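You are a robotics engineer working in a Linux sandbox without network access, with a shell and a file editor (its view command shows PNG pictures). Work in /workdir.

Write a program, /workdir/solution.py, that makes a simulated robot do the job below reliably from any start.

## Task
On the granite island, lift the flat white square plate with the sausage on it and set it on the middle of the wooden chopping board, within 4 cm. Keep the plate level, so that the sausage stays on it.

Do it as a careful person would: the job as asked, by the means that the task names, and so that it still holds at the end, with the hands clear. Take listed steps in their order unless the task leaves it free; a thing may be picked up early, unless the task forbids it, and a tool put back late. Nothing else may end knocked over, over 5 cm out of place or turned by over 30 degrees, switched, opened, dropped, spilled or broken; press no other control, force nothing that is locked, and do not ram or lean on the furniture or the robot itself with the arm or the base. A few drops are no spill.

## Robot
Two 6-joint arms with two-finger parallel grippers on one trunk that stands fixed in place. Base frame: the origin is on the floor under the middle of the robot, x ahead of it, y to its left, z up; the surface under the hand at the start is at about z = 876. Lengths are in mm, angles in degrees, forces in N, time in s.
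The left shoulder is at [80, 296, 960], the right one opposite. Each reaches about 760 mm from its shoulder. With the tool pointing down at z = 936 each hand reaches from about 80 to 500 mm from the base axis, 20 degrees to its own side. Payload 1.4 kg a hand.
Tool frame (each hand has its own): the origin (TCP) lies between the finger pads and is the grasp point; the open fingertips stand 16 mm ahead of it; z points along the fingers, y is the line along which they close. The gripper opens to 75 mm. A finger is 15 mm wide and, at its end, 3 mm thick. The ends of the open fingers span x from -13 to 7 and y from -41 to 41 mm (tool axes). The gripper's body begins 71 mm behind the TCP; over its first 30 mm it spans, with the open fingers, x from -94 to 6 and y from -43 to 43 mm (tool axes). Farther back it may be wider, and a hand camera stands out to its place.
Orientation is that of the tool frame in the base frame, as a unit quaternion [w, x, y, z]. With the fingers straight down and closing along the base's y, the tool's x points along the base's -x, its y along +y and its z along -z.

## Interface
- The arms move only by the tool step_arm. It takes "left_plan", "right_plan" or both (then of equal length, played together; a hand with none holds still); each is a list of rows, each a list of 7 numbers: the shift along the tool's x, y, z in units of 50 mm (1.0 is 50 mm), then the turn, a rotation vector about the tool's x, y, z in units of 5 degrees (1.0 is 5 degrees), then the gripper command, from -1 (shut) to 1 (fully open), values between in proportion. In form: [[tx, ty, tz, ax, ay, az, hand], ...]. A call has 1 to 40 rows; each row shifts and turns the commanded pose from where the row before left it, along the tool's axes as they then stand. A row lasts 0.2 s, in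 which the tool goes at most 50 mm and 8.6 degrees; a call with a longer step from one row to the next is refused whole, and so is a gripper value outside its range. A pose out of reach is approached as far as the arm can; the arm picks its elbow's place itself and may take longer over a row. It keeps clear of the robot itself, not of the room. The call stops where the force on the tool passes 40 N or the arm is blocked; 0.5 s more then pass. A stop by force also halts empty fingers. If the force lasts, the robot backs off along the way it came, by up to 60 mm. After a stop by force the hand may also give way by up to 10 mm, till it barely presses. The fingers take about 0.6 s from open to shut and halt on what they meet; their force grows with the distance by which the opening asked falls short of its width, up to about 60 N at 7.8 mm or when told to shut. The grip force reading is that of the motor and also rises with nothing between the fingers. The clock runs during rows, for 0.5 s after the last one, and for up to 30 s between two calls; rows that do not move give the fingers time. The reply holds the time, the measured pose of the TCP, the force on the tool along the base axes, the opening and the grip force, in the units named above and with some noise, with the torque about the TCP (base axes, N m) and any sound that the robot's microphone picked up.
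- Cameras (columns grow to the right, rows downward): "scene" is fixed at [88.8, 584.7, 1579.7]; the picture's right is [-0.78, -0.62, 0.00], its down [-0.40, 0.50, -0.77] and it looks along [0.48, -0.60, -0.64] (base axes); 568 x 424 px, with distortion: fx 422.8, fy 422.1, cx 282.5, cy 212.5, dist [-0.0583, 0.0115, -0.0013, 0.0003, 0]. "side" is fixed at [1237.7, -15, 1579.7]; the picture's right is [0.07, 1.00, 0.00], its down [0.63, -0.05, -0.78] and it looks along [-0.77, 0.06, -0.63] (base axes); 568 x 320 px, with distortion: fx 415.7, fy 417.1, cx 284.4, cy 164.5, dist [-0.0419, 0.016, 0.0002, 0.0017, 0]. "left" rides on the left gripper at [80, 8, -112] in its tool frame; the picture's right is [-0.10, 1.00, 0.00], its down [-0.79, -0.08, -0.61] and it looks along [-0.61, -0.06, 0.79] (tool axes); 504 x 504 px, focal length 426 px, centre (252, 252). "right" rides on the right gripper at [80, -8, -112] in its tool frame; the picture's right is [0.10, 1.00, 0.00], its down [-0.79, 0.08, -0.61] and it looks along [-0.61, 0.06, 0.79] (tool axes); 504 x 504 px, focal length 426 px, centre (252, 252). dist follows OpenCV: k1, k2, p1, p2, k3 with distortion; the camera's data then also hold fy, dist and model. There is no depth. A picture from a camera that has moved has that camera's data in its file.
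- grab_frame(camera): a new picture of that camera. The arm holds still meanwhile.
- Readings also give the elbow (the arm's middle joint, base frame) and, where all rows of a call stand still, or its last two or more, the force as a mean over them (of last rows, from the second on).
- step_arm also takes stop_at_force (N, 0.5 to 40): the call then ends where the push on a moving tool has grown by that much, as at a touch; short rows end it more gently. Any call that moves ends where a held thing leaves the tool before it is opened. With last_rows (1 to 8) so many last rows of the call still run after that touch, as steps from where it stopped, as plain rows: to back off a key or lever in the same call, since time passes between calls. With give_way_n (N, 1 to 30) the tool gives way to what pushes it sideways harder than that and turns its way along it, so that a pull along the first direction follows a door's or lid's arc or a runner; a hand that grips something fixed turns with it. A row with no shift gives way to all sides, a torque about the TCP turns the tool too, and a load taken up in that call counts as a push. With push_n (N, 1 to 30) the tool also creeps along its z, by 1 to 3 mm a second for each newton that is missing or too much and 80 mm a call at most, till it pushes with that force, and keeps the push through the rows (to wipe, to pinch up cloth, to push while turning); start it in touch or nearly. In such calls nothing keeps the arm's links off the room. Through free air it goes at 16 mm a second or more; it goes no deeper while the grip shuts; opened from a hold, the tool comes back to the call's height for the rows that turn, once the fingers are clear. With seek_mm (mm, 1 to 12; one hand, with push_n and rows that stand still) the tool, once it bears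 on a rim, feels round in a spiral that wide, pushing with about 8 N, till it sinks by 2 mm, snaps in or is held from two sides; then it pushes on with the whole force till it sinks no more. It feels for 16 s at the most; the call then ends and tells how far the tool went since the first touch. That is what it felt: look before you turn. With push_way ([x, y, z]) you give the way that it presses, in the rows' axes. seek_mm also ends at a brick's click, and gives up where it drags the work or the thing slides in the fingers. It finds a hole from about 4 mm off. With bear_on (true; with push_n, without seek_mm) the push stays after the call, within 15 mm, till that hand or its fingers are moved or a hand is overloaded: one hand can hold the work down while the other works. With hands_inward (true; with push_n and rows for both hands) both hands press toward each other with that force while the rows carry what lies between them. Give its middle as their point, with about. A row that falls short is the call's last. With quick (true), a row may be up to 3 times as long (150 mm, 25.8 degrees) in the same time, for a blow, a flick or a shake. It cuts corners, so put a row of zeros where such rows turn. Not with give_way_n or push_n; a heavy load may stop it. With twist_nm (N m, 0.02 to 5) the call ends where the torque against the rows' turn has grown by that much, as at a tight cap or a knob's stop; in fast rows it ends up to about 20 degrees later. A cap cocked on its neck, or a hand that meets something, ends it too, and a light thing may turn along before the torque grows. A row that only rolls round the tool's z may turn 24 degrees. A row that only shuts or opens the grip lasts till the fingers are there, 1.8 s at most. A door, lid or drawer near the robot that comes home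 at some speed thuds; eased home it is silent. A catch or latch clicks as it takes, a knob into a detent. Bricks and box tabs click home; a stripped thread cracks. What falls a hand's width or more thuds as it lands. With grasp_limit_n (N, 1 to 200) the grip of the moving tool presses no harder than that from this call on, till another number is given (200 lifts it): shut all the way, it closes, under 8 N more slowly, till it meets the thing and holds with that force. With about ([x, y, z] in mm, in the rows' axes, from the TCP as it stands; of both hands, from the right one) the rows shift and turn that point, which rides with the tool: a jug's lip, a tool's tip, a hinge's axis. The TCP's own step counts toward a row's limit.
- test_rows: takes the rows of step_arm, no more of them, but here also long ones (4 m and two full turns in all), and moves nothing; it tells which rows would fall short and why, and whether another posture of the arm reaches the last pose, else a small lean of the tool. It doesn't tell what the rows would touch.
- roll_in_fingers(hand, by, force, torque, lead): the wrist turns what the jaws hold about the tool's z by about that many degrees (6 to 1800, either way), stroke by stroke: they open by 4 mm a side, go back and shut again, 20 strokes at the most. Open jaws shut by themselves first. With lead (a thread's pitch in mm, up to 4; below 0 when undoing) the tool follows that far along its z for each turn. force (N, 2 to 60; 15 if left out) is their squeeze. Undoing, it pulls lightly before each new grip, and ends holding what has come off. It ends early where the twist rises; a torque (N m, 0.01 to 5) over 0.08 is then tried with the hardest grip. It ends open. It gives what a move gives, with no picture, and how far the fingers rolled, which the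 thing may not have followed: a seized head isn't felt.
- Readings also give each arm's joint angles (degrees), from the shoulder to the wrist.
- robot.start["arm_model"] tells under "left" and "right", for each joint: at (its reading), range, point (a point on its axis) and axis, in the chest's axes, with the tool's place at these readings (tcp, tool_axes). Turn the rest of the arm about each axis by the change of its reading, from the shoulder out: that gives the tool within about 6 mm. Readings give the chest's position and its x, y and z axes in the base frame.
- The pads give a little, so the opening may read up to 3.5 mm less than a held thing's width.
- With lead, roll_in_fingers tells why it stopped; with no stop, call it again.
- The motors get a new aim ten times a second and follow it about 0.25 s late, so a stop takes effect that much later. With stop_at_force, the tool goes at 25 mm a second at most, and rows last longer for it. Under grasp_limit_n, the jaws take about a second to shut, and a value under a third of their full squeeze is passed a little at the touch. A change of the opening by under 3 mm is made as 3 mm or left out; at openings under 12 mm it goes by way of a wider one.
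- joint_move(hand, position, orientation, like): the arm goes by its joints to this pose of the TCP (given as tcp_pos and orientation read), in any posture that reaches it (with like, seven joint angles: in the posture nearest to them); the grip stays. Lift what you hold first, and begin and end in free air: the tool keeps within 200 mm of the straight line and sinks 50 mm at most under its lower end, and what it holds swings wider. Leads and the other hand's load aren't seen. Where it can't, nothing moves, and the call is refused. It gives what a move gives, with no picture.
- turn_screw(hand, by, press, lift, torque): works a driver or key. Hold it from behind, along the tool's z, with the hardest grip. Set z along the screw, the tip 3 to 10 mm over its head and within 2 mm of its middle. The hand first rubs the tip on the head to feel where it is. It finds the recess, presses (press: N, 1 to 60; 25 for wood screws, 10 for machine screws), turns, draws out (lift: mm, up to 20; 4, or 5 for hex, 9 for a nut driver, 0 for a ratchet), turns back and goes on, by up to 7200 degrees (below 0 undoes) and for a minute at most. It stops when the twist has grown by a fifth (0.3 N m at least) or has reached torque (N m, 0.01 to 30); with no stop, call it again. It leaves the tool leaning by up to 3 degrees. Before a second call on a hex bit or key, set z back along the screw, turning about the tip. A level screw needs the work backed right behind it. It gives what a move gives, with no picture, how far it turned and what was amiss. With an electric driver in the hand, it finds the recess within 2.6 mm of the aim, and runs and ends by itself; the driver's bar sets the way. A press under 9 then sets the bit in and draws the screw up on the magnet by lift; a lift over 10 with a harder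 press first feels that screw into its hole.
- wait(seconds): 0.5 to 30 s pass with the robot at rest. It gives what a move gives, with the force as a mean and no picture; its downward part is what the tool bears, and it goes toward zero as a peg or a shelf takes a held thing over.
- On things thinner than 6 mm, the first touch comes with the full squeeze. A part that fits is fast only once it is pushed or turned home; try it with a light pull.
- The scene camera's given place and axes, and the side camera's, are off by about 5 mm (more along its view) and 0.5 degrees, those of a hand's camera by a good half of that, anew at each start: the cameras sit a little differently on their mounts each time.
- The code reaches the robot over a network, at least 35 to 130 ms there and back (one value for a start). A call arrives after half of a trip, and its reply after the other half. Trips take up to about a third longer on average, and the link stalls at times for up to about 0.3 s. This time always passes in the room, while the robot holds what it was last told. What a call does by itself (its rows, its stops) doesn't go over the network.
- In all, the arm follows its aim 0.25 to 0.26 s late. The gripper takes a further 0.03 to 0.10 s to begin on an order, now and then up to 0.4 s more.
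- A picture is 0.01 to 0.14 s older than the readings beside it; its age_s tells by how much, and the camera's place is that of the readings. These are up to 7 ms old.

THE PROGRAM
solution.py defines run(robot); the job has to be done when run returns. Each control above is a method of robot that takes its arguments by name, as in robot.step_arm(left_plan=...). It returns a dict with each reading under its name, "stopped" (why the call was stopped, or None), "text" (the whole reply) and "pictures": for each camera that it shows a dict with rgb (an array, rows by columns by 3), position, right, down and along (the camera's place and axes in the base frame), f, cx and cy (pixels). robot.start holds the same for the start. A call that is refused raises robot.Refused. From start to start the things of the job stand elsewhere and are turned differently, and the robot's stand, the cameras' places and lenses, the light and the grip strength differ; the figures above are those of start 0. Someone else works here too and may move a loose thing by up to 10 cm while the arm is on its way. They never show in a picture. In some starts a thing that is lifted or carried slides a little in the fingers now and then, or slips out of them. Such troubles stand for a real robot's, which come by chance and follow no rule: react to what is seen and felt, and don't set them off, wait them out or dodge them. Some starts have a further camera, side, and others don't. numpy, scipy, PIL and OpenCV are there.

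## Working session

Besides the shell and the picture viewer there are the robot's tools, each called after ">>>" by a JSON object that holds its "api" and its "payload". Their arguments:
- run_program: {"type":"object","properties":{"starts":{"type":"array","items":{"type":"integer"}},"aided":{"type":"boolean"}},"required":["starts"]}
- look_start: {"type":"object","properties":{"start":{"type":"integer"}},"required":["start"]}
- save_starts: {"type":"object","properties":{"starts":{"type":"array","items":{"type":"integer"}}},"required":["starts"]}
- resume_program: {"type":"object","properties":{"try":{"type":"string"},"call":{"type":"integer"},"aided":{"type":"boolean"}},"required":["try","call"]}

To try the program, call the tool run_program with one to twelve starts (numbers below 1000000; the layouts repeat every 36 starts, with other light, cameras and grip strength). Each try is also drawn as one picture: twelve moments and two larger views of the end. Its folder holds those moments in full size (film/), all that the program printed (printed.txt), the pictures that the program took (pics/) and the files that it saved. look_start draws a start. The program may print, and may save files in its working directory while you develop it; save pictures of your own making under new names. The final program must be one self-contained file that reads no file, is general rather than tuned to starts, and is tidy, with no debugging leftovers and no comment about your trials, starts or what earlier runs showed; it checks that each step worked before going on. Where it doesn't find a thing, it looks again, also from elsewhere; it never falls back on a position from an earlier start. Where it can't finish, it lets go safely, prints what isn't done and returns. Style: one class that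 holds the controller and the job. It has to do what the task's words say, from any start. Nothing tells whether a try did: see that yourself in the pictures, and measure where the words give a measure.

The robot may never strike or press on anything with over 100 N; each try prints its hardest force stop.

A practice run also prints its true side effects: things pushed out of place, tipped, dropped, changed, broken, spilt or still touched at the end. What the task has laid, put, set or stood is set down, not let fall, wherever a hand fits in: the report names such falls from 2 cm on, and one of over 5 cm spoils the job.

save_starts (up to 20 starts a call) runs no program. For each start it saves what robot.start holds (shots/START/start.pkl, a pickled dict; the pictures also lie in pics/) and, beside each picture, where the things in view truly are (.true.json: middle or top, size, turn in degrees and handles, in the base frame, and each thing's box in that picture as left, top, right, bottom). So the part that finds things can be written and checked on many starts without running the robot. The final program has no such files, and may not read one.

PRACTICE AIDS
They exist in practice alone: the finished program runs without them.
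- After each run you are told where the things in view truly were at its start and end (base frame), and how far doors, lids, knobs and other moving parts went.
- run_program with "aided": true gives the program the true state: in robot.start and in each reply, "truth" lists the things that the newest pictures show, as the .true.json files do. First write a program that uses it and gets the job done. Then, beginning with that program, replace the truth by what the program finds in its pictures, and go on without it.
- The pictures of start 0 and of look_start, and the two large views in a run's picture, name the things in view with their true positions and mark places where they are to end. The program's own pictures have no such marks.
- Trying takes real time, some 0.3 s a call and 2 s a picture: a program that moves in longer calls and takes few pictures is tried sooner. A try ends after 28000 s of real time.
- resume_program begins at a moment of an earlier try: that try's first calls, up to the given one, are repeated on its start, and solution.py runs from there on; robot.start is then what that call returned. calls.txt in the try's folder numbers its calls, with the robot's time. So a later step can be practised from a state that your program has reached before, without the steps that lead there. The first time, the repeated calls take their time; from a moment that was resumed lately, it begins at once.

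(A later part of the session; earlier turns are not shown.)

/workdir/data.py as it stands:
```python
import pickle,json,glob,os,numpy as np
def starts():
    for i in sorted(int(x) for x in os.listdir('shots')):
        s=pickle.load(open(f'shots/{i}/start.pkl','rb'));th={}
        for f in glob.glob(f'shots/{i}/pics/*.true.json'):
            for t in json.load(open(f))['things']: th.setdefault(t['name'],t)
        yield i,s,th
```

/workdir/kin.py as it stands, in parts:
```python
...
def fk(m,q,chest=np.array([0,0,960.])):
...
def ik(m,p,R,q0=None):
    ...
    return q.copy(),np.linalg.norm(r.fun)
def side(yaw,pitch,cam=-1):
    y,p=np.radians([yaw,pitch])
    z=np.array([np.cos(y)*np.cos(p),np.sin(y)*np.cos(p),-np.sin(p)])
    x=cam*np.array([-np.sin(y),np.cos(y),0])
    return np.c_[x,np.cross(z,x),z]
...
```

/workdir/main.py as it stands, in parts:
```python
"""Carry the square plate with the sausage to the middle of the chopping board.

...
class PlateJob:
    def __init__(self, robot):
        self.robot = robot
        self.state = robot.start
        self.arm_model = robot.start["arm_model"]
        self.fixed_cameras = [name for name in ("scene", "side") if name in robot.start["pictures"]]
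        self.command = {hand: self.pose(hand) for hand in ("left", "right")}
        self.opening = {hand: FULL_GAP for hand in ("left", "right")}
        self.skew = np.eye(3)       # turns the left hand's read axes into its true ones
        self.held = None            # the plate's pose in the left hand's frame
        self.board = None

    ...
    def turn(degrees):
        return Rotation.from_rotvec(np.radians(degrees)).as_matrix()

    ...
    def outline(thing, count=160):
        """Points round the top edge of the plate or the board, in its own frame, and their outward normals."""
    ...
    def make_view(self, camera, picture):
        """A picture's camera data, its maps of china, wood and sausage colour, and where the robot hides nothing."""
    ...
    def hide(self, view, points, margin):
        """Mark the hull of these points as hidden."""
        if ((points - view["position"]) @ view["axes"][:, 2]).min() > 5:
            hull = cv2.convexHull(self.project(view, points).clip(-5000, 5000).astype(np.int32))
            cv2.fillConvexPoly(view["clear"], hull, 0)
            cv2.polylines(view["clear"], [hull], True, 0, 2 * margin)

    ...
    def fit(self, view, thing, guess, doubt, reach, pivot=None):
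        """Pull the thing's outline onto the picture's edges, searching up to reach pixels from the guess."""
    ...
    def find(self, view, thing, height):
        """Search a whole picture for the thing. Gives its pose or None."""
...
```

View /workdir/v/a.png

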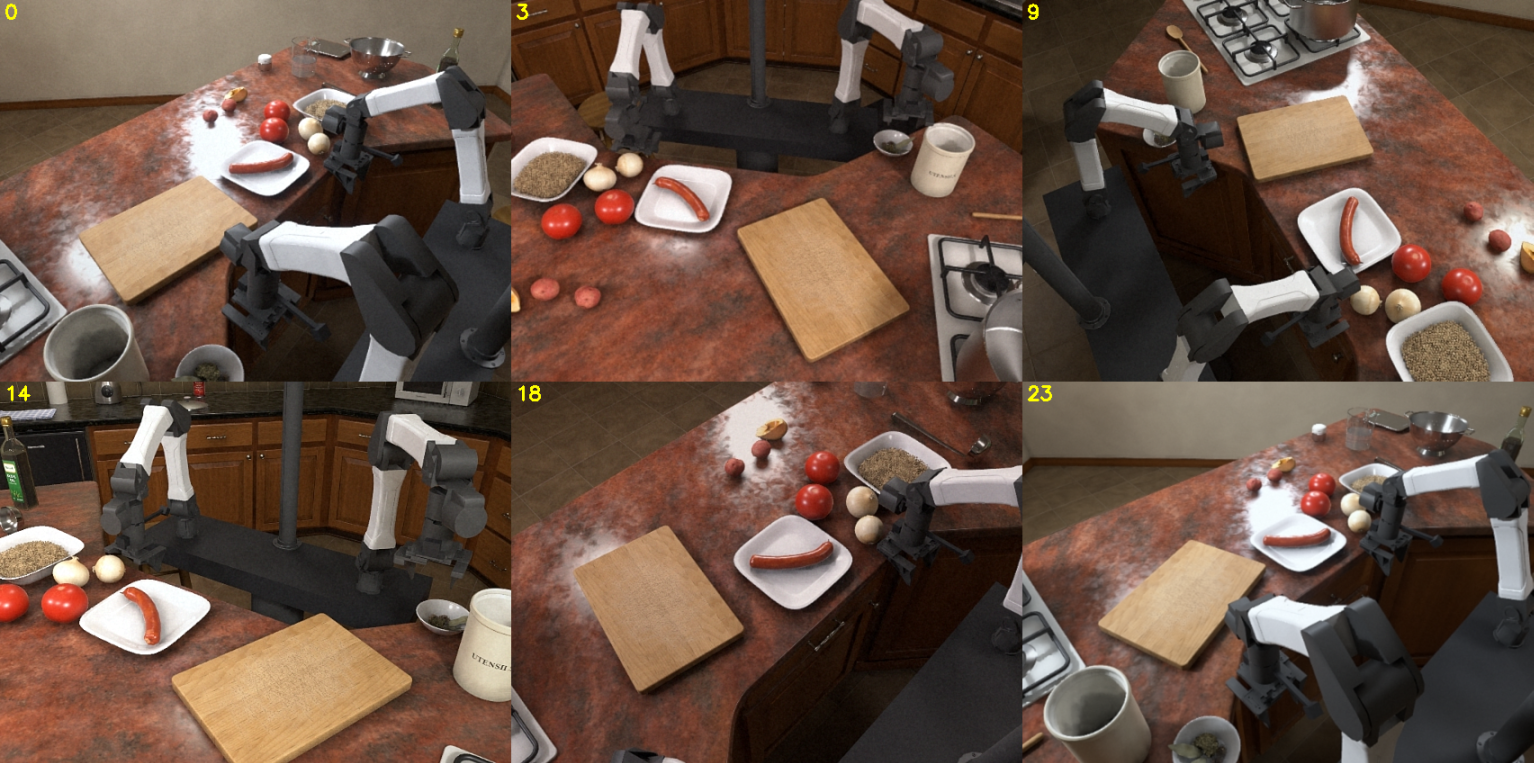

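```bash
cd /workdir && cat > path.py <<'E'
from kin import *
from data import starts
np.set_printoptions(precision=0,suppress=True,linewidth=200)
S={i:s for i,s,_ in starts() if i in(0,1,3)}
m=S[0]['arm_model']['left'];rg=np.array(m['range']);idx=[0,1,3,4,5,6]
def margin(q): return np.minimum(q-rg[:,0],rg[:,1]-q)[idx]
def path(q,*poses,n=10):
    worst=np.full(6,999.);err=0
    for p,R in poses:
        p0,R0,_=fk(m,q);w=Rot.from_matrix(R0.T@R).as_rotvec()
        for t in np.linspace(0,1,n+1)[1:]:
            q,e=ik(m,p0+t*(np.array(p)-p0),R0@Rot.from_rotvec(w*t).as_matrix(),q);err=max(err,e);worst=np.minimum(worst,margin(q))
    return q,worst,err
if __name__=='__main__':
  for ready,yaw,pitch in [((330,200,1000),0,38),((360,200,1020),0,38),((380,150,1040),-10,38),((380,250,1000),0,38),((340,250,990),0,45),((330,100,1000),-20,40)]:
    for i,s in S.items():
        q=np.array(s['left_joint angles']);p,R,_=fk(m,q)
        q,w,e=path(q,((p[0],p[1],max(p[2],985)),R),(ready,side(yaw,pitch)))
        print(ready,i,q,w,round(e,1),fk(m,q)[2][3:].ravel())
    for P in[(528,13),(528,-87),(628,-137),(720,-137),(528,100)]:
        q2,w,e=path(q,((P[0]-165,P[1]+55,1061),side(10,38)))
        print('    ',P,q2,w,round(e,1))
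E
python path.py
```

```text
(330, 200, 1000) 0 [ 22. -43.   0. 147.  25. 107. 104.] [151.  45.  28.  11.  71.  14.] 0.0 [ -87.  360. 1154.  146.  265. 1150.  223.  234. 1133.  227.  244. 1081.]
(330, 200, 1000) 1 [ 22. -43.   0. 147.  25. 107. 104.] [144.  45.  28.  11.  71.  14.] 0.0 [ -87.  360. 1154.  146.  265. 1150.  223.  234. 1133.  227.  244. 1081.]
(330, 200, 1000) 3 [ 22. -43.   0. 147.  25. 107. 104.] [112.  45.  28.   0.  67.  14.] 0.0 [ -87.  360. 1154.  146.  265. 1150.  223.  234. 1133.  227.  244. 1081.]
     (528, 13) [ 46. -16.   0. 120.  31. 127. 118.] [127.  48.  30.  57.  51.   0.] 37.4
     (528, -87) [ 56.  -0.   0. 109.  24. 134. 118.] [117.  50.  31.  60.  44.   0.] 59.6
     (628, -137) [ 51.  23.   0.  80.  31. 132. 118.] [122.  53.  32.  57.  46.   0.] 45.2
     (720, -137) [ 44.  43.   0.  48.  45. 128. 118.] [129.  55.  33.  43.  50.   0.] 28.9
     (528, 100) [ 34. -27.   0. 126.  37. 122. 118.] [139.  47.  30.  51.  56.   0.] 9.7
(360, 200, 1020) 0 [ 18. -35.   0. 140.  24. 104. 102.] [152.  53.  35.  11.  74.  16.] 0.0 [ -65.  341. 1176.  175.  262. 1169.  253.  236. 1153.  257.  244. 1101.]
(360, 200, 1020) 1 [ 18. -35.   0. 140.  24. 104. 102.] [144.  53.  35.  11.  74.  16.] 0.0 [ -65.  341. 1176.  175.  262. 1169.  253.  236. 1153.  257.  244. 1101.]
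(360, 200, 1020) 3 [ 18. -35.   0. 140.  24. 104. 102.] [112.  52.  35.   0.  67.  16.] 0.0 [ -65.  341. 1176.  175.  262. 1169.  253.  236. 1153.  257.  244. 1101.]
     (528, 13) [ 46. -16.   0. 120.  31. 127. 118.] [127.  55.  36.  57.  51.   0.] 37.4
     (528, -87) [ 56.  -0.   0. 109.  24. 134. 118.] [117.  56.  37.  59.  44.   0.] 59.6
     (628, -137) [ 51.  23.   0.  80.  31. 132. 118.] [122.  59.  39.  57.  46.   0.] 45.2
     (720, -137) [ 44.  43.   0.  48.  45. 128. 118.] [129.  61.  40.  43.  50.   0.] 28.9
     (528, 100) [ 34. -27.   0. 126.  37. 122. 118.] [139.  54.  36.  51.  56.   0.] 9.7
(380, 150, 1040) 0 [ 23. -26.   0. 132.  23. 100.  98.] [150.  62.  43.  11.  78.  20.] 0.0 [ -27.  337. 1198.  205.  238. 1189.  281.  206. 1173.  286.  211. 1121.]
(380, 150, 1040) 1 [ 23. -26.   0. 132.  23. 100.  98.] [147.  62.  43.  11.  75.  20.] 0.0 [ -27.  337. 1198.  205.  238. 1189.  281.  206. 1173.  286.  211. 1121.]
(380, 150, 1040) 3 [ 23. -26.   0. 132.  23. 100.  98.] [112.  61.  43.   0.  67.  20.] 0.0 [ -27.  337. 1198.  205.  238. 1189.  281.  206. 1173.  286.  211. 1121.]
     (528, 13) [ 46. -16.   0. 120.  31. 127. 118.] [127.  63.  44.  56.  51.   0.] 37.4
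     (528, -87) [ 56.  -0.   0. 109.  24. 134. 118.] [117.  64.  45.  58.  44.   0.] 59.6
     (628, -137) [ 51.  23.   0.  80.  31. 132. 118.] [122.  67.  47.  57.  46.   0.] 45.2
     (720, -137) [ 44.  43.   0.  48.  45. 128. 118.] [129.  69.  46.  43.  50.   0.] 28.9
     (528, 100) [ 34. -27.   0. 126.  37. 122. 118.] [139.  61.  44.  51.  56.   0.] 9.7
(380, 250, 1000) 0 [  2. -32.   0. 144.  16.  91.  91.] [144.  56.  31.  11.  76.  27.] 0.0 [ -59.  304. 1185.  191.  296. 1148.  273.  293. 1133.  277.  294. 1081.]
(380, 250, 1000) 1 [  2. -32.   0. 144.  16.  91.  91.] [139.  56.  31.  11.  73.  27.] 0.0 [ -59.  304. 1185.  191.  296. 1148.  273.  293. 1133.  277.  294. 1081.]
(380, 250, 1000) 3 [  2. -32.   0. 144.  16.  91.  91.] [112.  56.  31.   0.  65.  27.] 0.0 [ -59.  304. 1185.  191.  296. 1148.  273.  293. 1133.  277.  294. 1081.]
     (528, 13) [ 46. -16.   0. 120.  31. 127. 118.] [127.  56.  32.  57.  51.   0.] 37.4
     (528, -87) [ 56.  -0.   0. 109.  24. 134. 118.] [117.  56.  33.  61.  44.   0.] 59.6
     (628, -137) [ 51.  23.   0.  80.  31. 132. 118.] [122.  59.  34.  57.  46.   0.] 45.2
     (720, -137) [ 44.  43.   0.  48.  45. 128. 118.] [129.  62.  35.  43.  50.   0.] 28.9
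     (528, 100) [ 34. -27.   0. 126.  37. 122. 118.] [139.  55.  32.  51.  56.   0.] 9.7
(340, 250, 990) 0 [  2. -38.   0. 144.  29.  92.  92.] [145.  50.  31.  11.  78.  26.] 0.0 [ -82.  305. 1169.  170.  296. 1160.  250.  293. 1135.  247.  294. 1083.]
(340, 250, 990) 1 [  2. -38.   0. 144.  29.  92.  92.] [140.  50.  31.  11.  75.  26.] 0.0 [ -82.  305. 1169.  170.  296. 1160.  250.  293. 1135.  247.  294. 1083.]
(340, 250, 990) 3 [  2. -38.   0. 144.  29.  92.  92.] [112.  50.  31.   0.  68.  26.] 0.0 [ -82.  305. 1169.  170.  296. 1160.  250.  293. 1135.  247.  294. 1083.]
     (528, 13) [ 46. -16.   0. 120.  31. 127. 118.] [127.  51.  33.  53.  51.   0.] 37.4
     (528, -87) [ 56.  -0.   0. 109.  24. 134. 118.] [117.  51.  33.  55.  44.   0.] 59.6
     (628, -137) [ 51.  23.   0.  80.  31. 132. 118.] [122.  54.  34.  57.  46.   0.] 45.2
     (720, -137) [ 44.  43.   0.  48.  45. 128. 118.] [129.  57.  35.  43.  50.   0.] 28.9
     (528, 100) [ 34. -27.   0. 126.  37. 122. 118.] [139.  50.  33.  51.  56.   0.] 9.7
(330, 100, 1000) 0 [ 35. -28.   0. 140.  19. 101. 100.] [138.  60.  35.  11.  77.  18.] 0.0 [ -25.  359. 1193.  179.  217. 1155.  247.  170. 1137.  251.  176. 1084.]
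(330, 100, 1000) 1 [ 35. -28.   0. 140.  19. 101. 100.] [138.  60.  35.  11.  74.  18.] 0.0 [ -25.  359. 1193.  179.  217. 1155.  247.  170. 1137.  251.  176. 1084.]
(330, 100, 1000) 3 [ 35. -28.   0. 140.  19. 101. 100.] [112.  57.  35.   0.  67.  18.] 0.0 [ -25.  359. 1193.  179.  217. 1155.  247.  170. 1137.  251.  176. 1084.]
     (528, 13) [ 46. -16.   0. 120.  31. 127. 118.] [127.  61.  37.  57.  51.   0.] 37.4
     (528, -87) [ 56.  -0.   0. 109.  24. 134. 118.] [117.  63.  38.  62.  44.   0.] 59.6
     (628, -137) [ 51.  23.   0.  80.  31. 132. 118.] [122.  65.  39.  57.  46.   0.] 45.2
     (720, -137) [ 44.  43.   0.  48.  45. 128. 118.] [129.  67.  40.  43.  50.   0.] 28.9
     (528, 100) [ 34. -27.   0. 126.  37. 122. 118.] [136.  59.  36.  51.  56.   0.] 9.7
```

```bash
cd /workdir && sed -i 's/def side(yaw,pitch,cam=-1)/def side(yaw,pitch,cam=1)/' kin.py && python - <<'E'
from path import *
for ready,yaw,pitch in [((330,200,1000),0,38),((380,250,1000),0,38),((340,220,990),-15,38),((300,250,980),0,45)]:
    for i,s in S.items():
        q=np.array(s['left_joint angles']);p,R,_=fk(m,q)
        q,w,e=path(q,((p[0],p[1],max(p[2],985)),R),(ready,side(yaw,pitch)))
        print(ready,i,w,round(e,1), *((q,fk(m,q)[2][3:].ravel()) if i==0 else ()))
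    for P in[(528,13),(528,-87),(628,-137),(720,-137),(528,100)]:
        q2,w,e=path(q,((P[0]-165,P[1]+55,1061),side(10,38)))
        print('    ',P,q2,w,round(e,1))
E
```

```text
(330, 200, 1000) 0 [127.  61.  36.  11.  53.  61.] 0.0 [ 46. -27.   0. 139.  26. 125. -57.] [  -8.  371. 1196.  165.  191. 1158.  220.  135. 1129.  227.  156. 1081.]
(330, 200, 1000) 1 [127.  61.  36.  11.  53.  61.] 0.0
(330, 200, 1000) 3 [112.  60.  36.   0.  53.  61.] 0.0
     (528, 13) [ 59.  10.   0.  91.  54. 137. -32.] [114.  65.  40.  34.  41.  63.] 0.0
     (528, -87) [ 65.  34.   0.  57.  71. 140. -23.] [108.  67.  41.  17.  38.  65.] 0.0
     (628, -137) [ 58.  60.   0.  14.  73. 137. -39.] [115.  58.  12.  13.  41.  64.] 17.0
     (720, -137) [ 50.  64.   0.  14.  56. 132. -54.] [123.  54.  12.  24.  46.  62.] 38.4
     (528, 100) [ 49.  -7.   0. 110.  44. 133. -44.] [124.  63.  38.  44.  45.  62.] 0.0
(380, 250, 1000) 0 [144.  63.  35.  11.  62.  45.] 0.0 [ 26. -25.   0. 140.  16. 111. -73.] [ -23.  341. 1199.  199.  231. 1151.  272.  194. 1132.  277.  206. 1081.]
(380, 250, 1000) 1 [146.  63.  35.  11.  64.  45.] 0.0
(380, 250, 1000) 3 [112.  62.  35.   0.  67.  45.] 0.0
     (528, 13) [ 59.  10.   0.  91.  54. 137. -32.] [114.  65.  38.  34.  41.  49.] 0.0
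     (528, -87) [ 65.  34.   0.  57.  71. 140. -23.] [108.  67.  39.  17.  38.  51.] 0.0
     (628, -137) [ 58.  60.   0.  14.  73. 137. -39.] [115.  58.  12.  15.  41.  51.] 17.0
     (720, -137) [ 50.  64.   0.  14.  56. 132. -54.] [123.  54.  12.  24.  46.  50.] 38.4
     (528, 100) [ 49.  -7.   0. 110.  44. 133. -44.] [124.  64.  37.  44.  45.  48.] 0.0
(340, 220, 990) 0 [138.  51.  27.  11.  66.  39.] 0.0 [ 32. -37.   0. 148.  19. 103. -79.] [ -59.  374. 1170.  153.  242. 1139.  223.  198. 1123.  229.  204. 1071.]
(340, 220, 990) 1 [140.  51.  27.  11.  68.  39.] 0.0
(340, 220, 990) 3 [112.  50.  27.   0.  73.  39.] 0.0
     (528, 13) [ 59.  10.   0.  91.  54. 137. -32.] [114.  55.  31.  34.  41.  44.] 0.0
     (528, -87) [ 65.  34.   0.  57.  71. 140. -23.] [108.  57.  31.  17.  38.  45.] 0.0
     (628, -137) [ 58.  60.   0.  14.  73. 137. -39.] [115.  58.  12.  15.  41.  45.] 17.0
     (720, -137) [ 50.  64.   0.  14.  56. 132. -54.] [123.  54.  12.  24.  46.  44.] 38.4
     (528, 100) [ 49.  -7.   0. 110.  44. 133. -44.] [124.  53.  30.  44.  45.  42.] 0.0
(300, 250, 980) 0 [135.  50.  30.  11.  62.  56.] 0.0 [ 38. -38.   0. 145.  35. 116. -62.] [ -54.  387. 1167.  146.  234. 1156.  207.  187. 1122.  207.  206. 1073.]
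(300, 250, 980) 1 [135.  50.  30.  11.  62.  56.] 0.0
(300, 250, 980) 3 [112.  50.  30.   0.  62.  56.] 0.0
     (528, 13) [ 59.  10.   0.  91.  54. 137. -32.] [114.  55.  34.  34.  41.  61.] 0.0
     (528, -87) [ 65.  34.   0.  57.  71. 140. -23.] [108.  57.  35.  17.  38.  63.] 0.0
     (628, -137) [ 58.  60.   0.  14.  73. 137. -39.] [115.  58.  12.  15.  41.  62.] 17.0
     (720, -137) [ 50.  64.   0.  14.  56. 132. -54.] [123.  54.  12.  22.  46.  60.] 38.4
     (528, 100) [ 49.  -7.   0. 110.  44. 133. -44.] [124.  53.  33.  44.  45.  59.] 0.0
```

```bash
cd /workdir && python - <<'E'
from path import *
q0=np.array([40,10,0,100,20,120,-60.])
def Rz(a): return Rot.from_rotvec([0,0,np.radians(a)]).as_matrix()
def ok(p,R):
    q,e=ik(m,np.array(p),R,q0); return e<.5 and margin(q)[2]>14
print('view')
for y in(100,0,-100,-150,-200,-250):
    row=''
    for x in range(480,800,30):
        h=min(np.degrees(np.arctan2(y-296,x-80))+12,5)
        row+=' '+('#' if ok(np.array([x,y,936])+Rz(h)@[-165,55,125],side(h+10,38)) else '.')
    print(y,row)
for yaw in(20,0,-20,-45,-70,-90):
  print('grip',yaw)
  for y in(0,-100,-150,-200,-250):
    row=''
    for x in range(480,800,30):
        c=np.array([x,y,930.])
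        a=ok(c+Rz(yaw)@[-93,0,0],side(yaw,27)) ; b=ok(c+Rz(yaw)@[-90,0,95],side(yaw,17)); d=ok(c+Rz(yaw)@[-138,0,30],side(yaw,27))
        row+=' '+('#' if a and b and d else '+' if a else '.')
    print(y,row,end=' | ')
  print()
print('place')
for yaw in(20,0,-20):
  for y in(100,200,300,400,500):
    row=''
    for x in range(480,960,30):
        c=np.array([x,y,952.])
        a=ok(c+Rz(yaw)@[-93,0,0],side(yaw,27)) ; b=ok(c+Rz(yaw)@[-80,0,95],side(yaw,15))
        row+=('#' if a and b else '+' if a else '.')
    print(y,row,end=' | ')
  print()
E
```

```text
view
100  # # # # # # # # # # #
0  # # # # # # # # # # #
-100  # # # # # # # # # # .
-150  # # # # # # # # # . .
-200  # # # # # # # . . . .
-250  # # # # # # . . . . .
grip 20
0  # # # # # # . . . . . | -100  . . . . . . . . . . . | -150  . . . . . . . . . . . | -200  . . . . . . . . . . . | -250  . . . . . . . . . . . | 
grip 0
0  # # # # # # # # # # # | -100  # # # # # # # . . . . | -150  # # # # # . . . . . . | -200  . . . . . . . . . . . | -250  . . . . . . . . . . . | 
grip -20
0  # # # # # # # # # # # | -100  # # # # # # # # # # . | -150  # # # # # # # # # . . | -200  # # # # # # # . . . . | -250  # # # # # . . . . . . | 
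grip -45
0  # # # # # # # # # # # | -100  # # # # # # # # # # # | -150  # # # # # # # # # # . | -200  # # # # # # # # # . . | -250  # # # # # # # # . . . | 
grip -70
0  . . . . . . . . . . . | -100  # # # # + + + + . . . | -150  # # # # # # # # # . . | -200  # # # # # # # # . . . | -250  # # # # # # # . . . . | 
grip -90
0  . . . . . . . . . . . | -100  . . . . . . . . . . . | -150  . . . . . . . . . . . | -200  . . . . . . . . . . . | -250  . . . . . . . . . . . | 
place
100 #########+...... | 200 ###########+.... | 300 #############... | 400 #############... | 500 #############... | 
100 ############.... | 200 #############+.. | 300 .#############.. | 400 .#############.. | 500 #############+.. | 
100 #############+.. | 200 .#############.. | 300 .#############.. | 400 ...##########+.. | 500 .........###.... | 
```

```bash
cd /workdir && cp main.py main_v1.py && cat > t1.py <<'E'
from data import *
import main_v1 as M, sys
from multiprocessing import Pool
np.set_printoptions(precision=1,suppress=True,linewidth=200)
class R: pass
def one(a):
    i,s,th=a;r=R();r.start=s;j=M.PlateJob(r);out=[]
    P=np.array(th['square plate']['centre'])+[0,0,11];B=np.array(th['board']['top'])
    for c in('scene','side'):
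        v=j.make_view(c,s['pictures'][c]);p=j.find(v,'plate',936.)
        if p is None: out.append(f'{c} NOPLATE');continue
        f=j.fit(v,'plate',p,M.LOOSE,6)
        rim=j.outline('plate')[0];j.hide(v,p[0]+np.r_[rim,.75*rim-22*M.UP]@p[1].T,4)
        b=j.find(v,'board',936.)
        e=None if b is None else (b[0]-p[0]-B+P)[:2]
        out.append(f"s{f['support']:.2f} dz{f['pose'][0][2]-936:5.1f} t{np.degrees(np.arccos(f['pose'][1][2,2])):.1f} rel {'NOBOARD' if e is None else e.round()}".ljust(36))
    return f'{i:2d} '+' | '.join(out)
if __name__=='__main__':
    print('\n'.join(Pool().map(one,list(starts()))))
E
nproc; time python t1.py
```

```text
2
 0 s0.74 dz -3.8 t0.5 rel [ 6. -8.]     | s1.00 dz  3.9 t0.8 rel [-4.  2.]    
 1 s1.00 dz -7.6 t0.7 rel [-10.  -8.]   | s0.97 dz -1.8 t0.8 rel [ 2. -5.]    
 2 s1.00 dz -3.6 t0.3 rel [-6.  4.]     | s1.00 dz -2.1 t0.1 rel [-3. -4.]    
 3 s1.00 dz -1.1 t0.5 rel [-4.  0.]     | s1.00 dz -0.7 t1.2 rel [-0. -3.]    
 4 s1.00 dz  0.2 t0.5 rel [2. 5.]       | s1.00 dz -3.3 t0.4 rel [ 9. -5.]    
 5 s1.00 dz  1.2 t0.6 rel [-4. -1.]     | s1.00 dz  0.6 t0.8 rel [-6. -0.]    
 6 s1.00 dz  2.0 t0.8 rel [-6.  7.]     | s1.00 dz  5.0 t1.4 rel [11. -2.]    
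 7 s1.00 dz -4.2 t0.1 rel [-3. -6.]     | s1.00 dz  0.5 t1.1 rel [-3.  6.]    
 8 s1.00 dz -2.3 t0.2 rel [-4. -2.]     | s1.00 dz -6.8 t0.8 rel [-2. -5.]    
 9 s0.87 dz -3.1 t0.3 rel [5. 9.]       | s1.00 dz -7.6 t0.4 rel [ 15. -11.]  
10 s1.00 dz -0.4 t0.6 rel [-4.  5.]     | s1.00 dz -7.9 t0.3 rel [8. 6.]      
11 s1.00 dz -4.7 t0.5 rel [-3. -4.]     | s1.00 dz -1.4 t0.4 rel [ 3. 10.]    
12 s0.96 dz -8.7 t0.3 rel [-1.  2.]     | s1.00 dz -0.5 t0.4 rel [-1. -2.]    
13 s0.97 dz -4.5 t1.0 rel [ 7. -5.]     | s1.00 dz -2.4 t0.6 rel [-1.  2.]    
14 s1.00 dz-18.4 t0.4 rel [ -5. -13.]   | s1.00 dz -0.0 t1.1 rel [-4.  4.]    
15 s1.00 dz -6.3 t0.3 rel [ 4. -6.]     | s1.00 dz -7.4 t0.7 rel [4. 2.]      
16 s1.00 dz -8.0 t0.5 rel [-7.  2.]     | s1.00 dz -3.0 t0.5 rel [-2. -3.]    
17 s1.00 dz -0.3 t0.7 rel [ 9. -3.]     | s1.00 dz  4.8 t1.1 rel [1. 2.]      
18 s1.00 dz -1.8 t0.9 rel [12. -2.]     | s1.00 dz -4.1 t0.6 rel [0. 7.]      
19 s1.00 dz -1.1 t0.5 rel [ 2. -5.]     | s1.00 dz -0.4 t0.5 rel [ 5. -5.]    
20 s1.00 dz-20.9 t1.0 rel [ -2. -10.]   | s1.00 dz  2.6 t1.3 rel [-4. -0.]    
21 s1.00 dz-10.0 t1.0 rel [ 7. -7.]     | s0.92 dz -5.9 t0.1 rel [-2. -2.]    
22 s1.00 dz -4.0 t0.5 rel [-2.  1.]     | s1.00 dz -4.7 t0.2 rel [-2. -6.]    
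23 s0.74 dz  9.4 t1.4 rel [10.  8.]     | s0.74 dz  4.9 t1.2 rel [ 6. -2.]    
24 s1.00 dz -5.4 t0.1 rel [-3.  5.]     | s1.00 dz  2.5 t0.9 rel [ 8. -3.]    
25 s1.00 dz -0.7 t0.4 rel [-1. -1.]     | s1.00 dz -2.3 t0.1 rel [5. 6.]      
26 s1.00 dz -8.1 t0.4 rel [12. -9.]     | s0.97 dz -2.1 t0.1 rel [-0. 10.]    
27 s1.00 dz -1.3 t1.2 rel [1. 2.]       | s0.99 dz -0.5 t0.6 rel [ 9. -2.]    
28 s1.00 dz  7.1 t1.0 rel [7. 2.]       | s1.00 dz -3.3 t0.4 rel [-5.  8.]    
29 s1.00 dz -2.0 t0.7 rel [-1.  0.]     | s1.00 dz  1.4 t0.8 rel [ 1. -3.]    
30 s1.00 dz -4.0 t0.6 rel [7. 0.]       | s0.85 dz -1.0 t0.4 rel [12. -3.]    
31 s0.86 dz -3.3 t0.2 rel [9. 8.]       | s0.83 dz  1.4 t0.8 rel [12. -2.]    
32 s1.00 dz -3.2 t0.1 rel [-5. -5.]     | s1.00 dz -0.4 t1.0 rel [0. 8.]      
33 s1.00 dz -6.4 t0.4 rel [13. -3.]     | s0.88 dz -2.7 t0.6 rel [11. 11.]    
34 s1.00 dz -3.9 t0.5 rel [-9.  4.]     | s1.00 dz -4.8 t0.3 rel [-6. -4.]    
35 s1.00 dz  0.2 t0.9 rel [-1. -2.]     | s1.00 dz -3.3 t0.5 rel [-5.  4.]    
36 s1.00 dz  2.7 t0.3 rel [-1. 10.]     | s0.83 dz -4.8 t0.6 rel [14. -5.]    
37 s1.00 dz -5.7 t0.5 rel [ 1. -5.]     | s1.00 dz-10.9 t0.8 rel [-5. -7.]    
38 s1.00 dz -1.2 t0.7 rel [ 5. -1.]     | s1.00 dz -5.7 t0.6 rel [-1. -6.]    
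39 s1.00 dz  5.9 t0.9 rel [ 0. 10.]     | s0.98 dz -2.0 t0.5 rel [-5. -4.]    
real	0m13.658s
user	0m26.053s
sys	0m0.387s
```

```bash
cd /workdir && cat > t2.py <<'E'
import pickle,sys,glob,numpy as np
import main_v1 as M
np.set_printoptions(precision=0,suppress=True,linewidth=200)
class R: pass
for d in ['007_start2','008_start3','008_start4','008_start13','008_start21','008_start29']:
    L=pickle.load(open(f'runs/{d}/log.pkl','rb'));n=int(d.split('start')[1]);s=pickle.load(open(f'shots/{n}/start.pkl','rb'))
    r=R();r.start=s;j=M.PlateJob(r);v=j.make_view('scene',s['pictures']['scene']);p=j.find(v,'plate',936.);z0=j.fit(v,'plate',p,M.LOOSE,6)['pose'][0][2]-936
    out=[]
    for e in L['log']:
        if 'scene' not in e['pics']: continue
        j.state=e['state'];v=j.make_view('scene',e['pics']['scene'])
        T=[t for t in e['truth'] if t['name']=='square plate']
        if not T: out.append('-');continue
        t=T[0];g=(np.array(t['centre'])+[8,-8,16],j.turn((t['yaw']-90)*M.UP))
        f=j.fit(v,'plate',g,M.LOOSE,12)
        out.append(f"{f['pose'][0][2]-11-t['centre'][2]-z0:.0f}/{np.degrees(np.arccos(f['pose'][1][2,2]))-t['tilt']:.0f}({f['support']:.1f})")
    print(n,round(z0),' '.join(out))
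E
python t2.py
```

```text
2 -4 0/0(1.0) 1/-1(0.9) 1/-0(0.9) 2/-0(0.9) 1/0(0.9) 1/0(0.9) 1/-0(0.9) 2/0(1.0)
3 -1 0/0(1.0) 2/0(0.9) 1/0(0.9) 2/0(0.8) 1/0(0.9) 1/1(0.9) 2/-0(0.9) 3/0(0.9) 2/0(1.0)
4 0 1/0(1.0) 1/0(1.0) 1/0(1.0) 1/0(1.0) 2/0(0.9) 3/-1(0.9) 0/0(0.9) -0/0(0.9) -1/-0(0.9) -1/0(0.9) -1/-0(0.9) 2/0(1.0)
13 -5 4/1(0.6) -0/1(0.8) -0/1(0.8) -1/1(0.8) -2/0(0.8) -1/-0(0.8) -1/0(0.8) -2/-0(0.8) -3/-0(0.8) -4/1(0.9)
21 -10 6/1(0.6) 1/-0(0.8) 1/-0(0.8) -0/0(0.8) 1/0(0.9) 2/-0(0.9) 1/-0(0.9) -0/-0(0.8) -1/1(0.9)
29 -2 1/1(1.0) 2/1(0.9) 1/1(0.8) -1/0(0.9) -2/1(0.9) -3/1(0.9) -3/0(0.9) -3/1(1.0)
```

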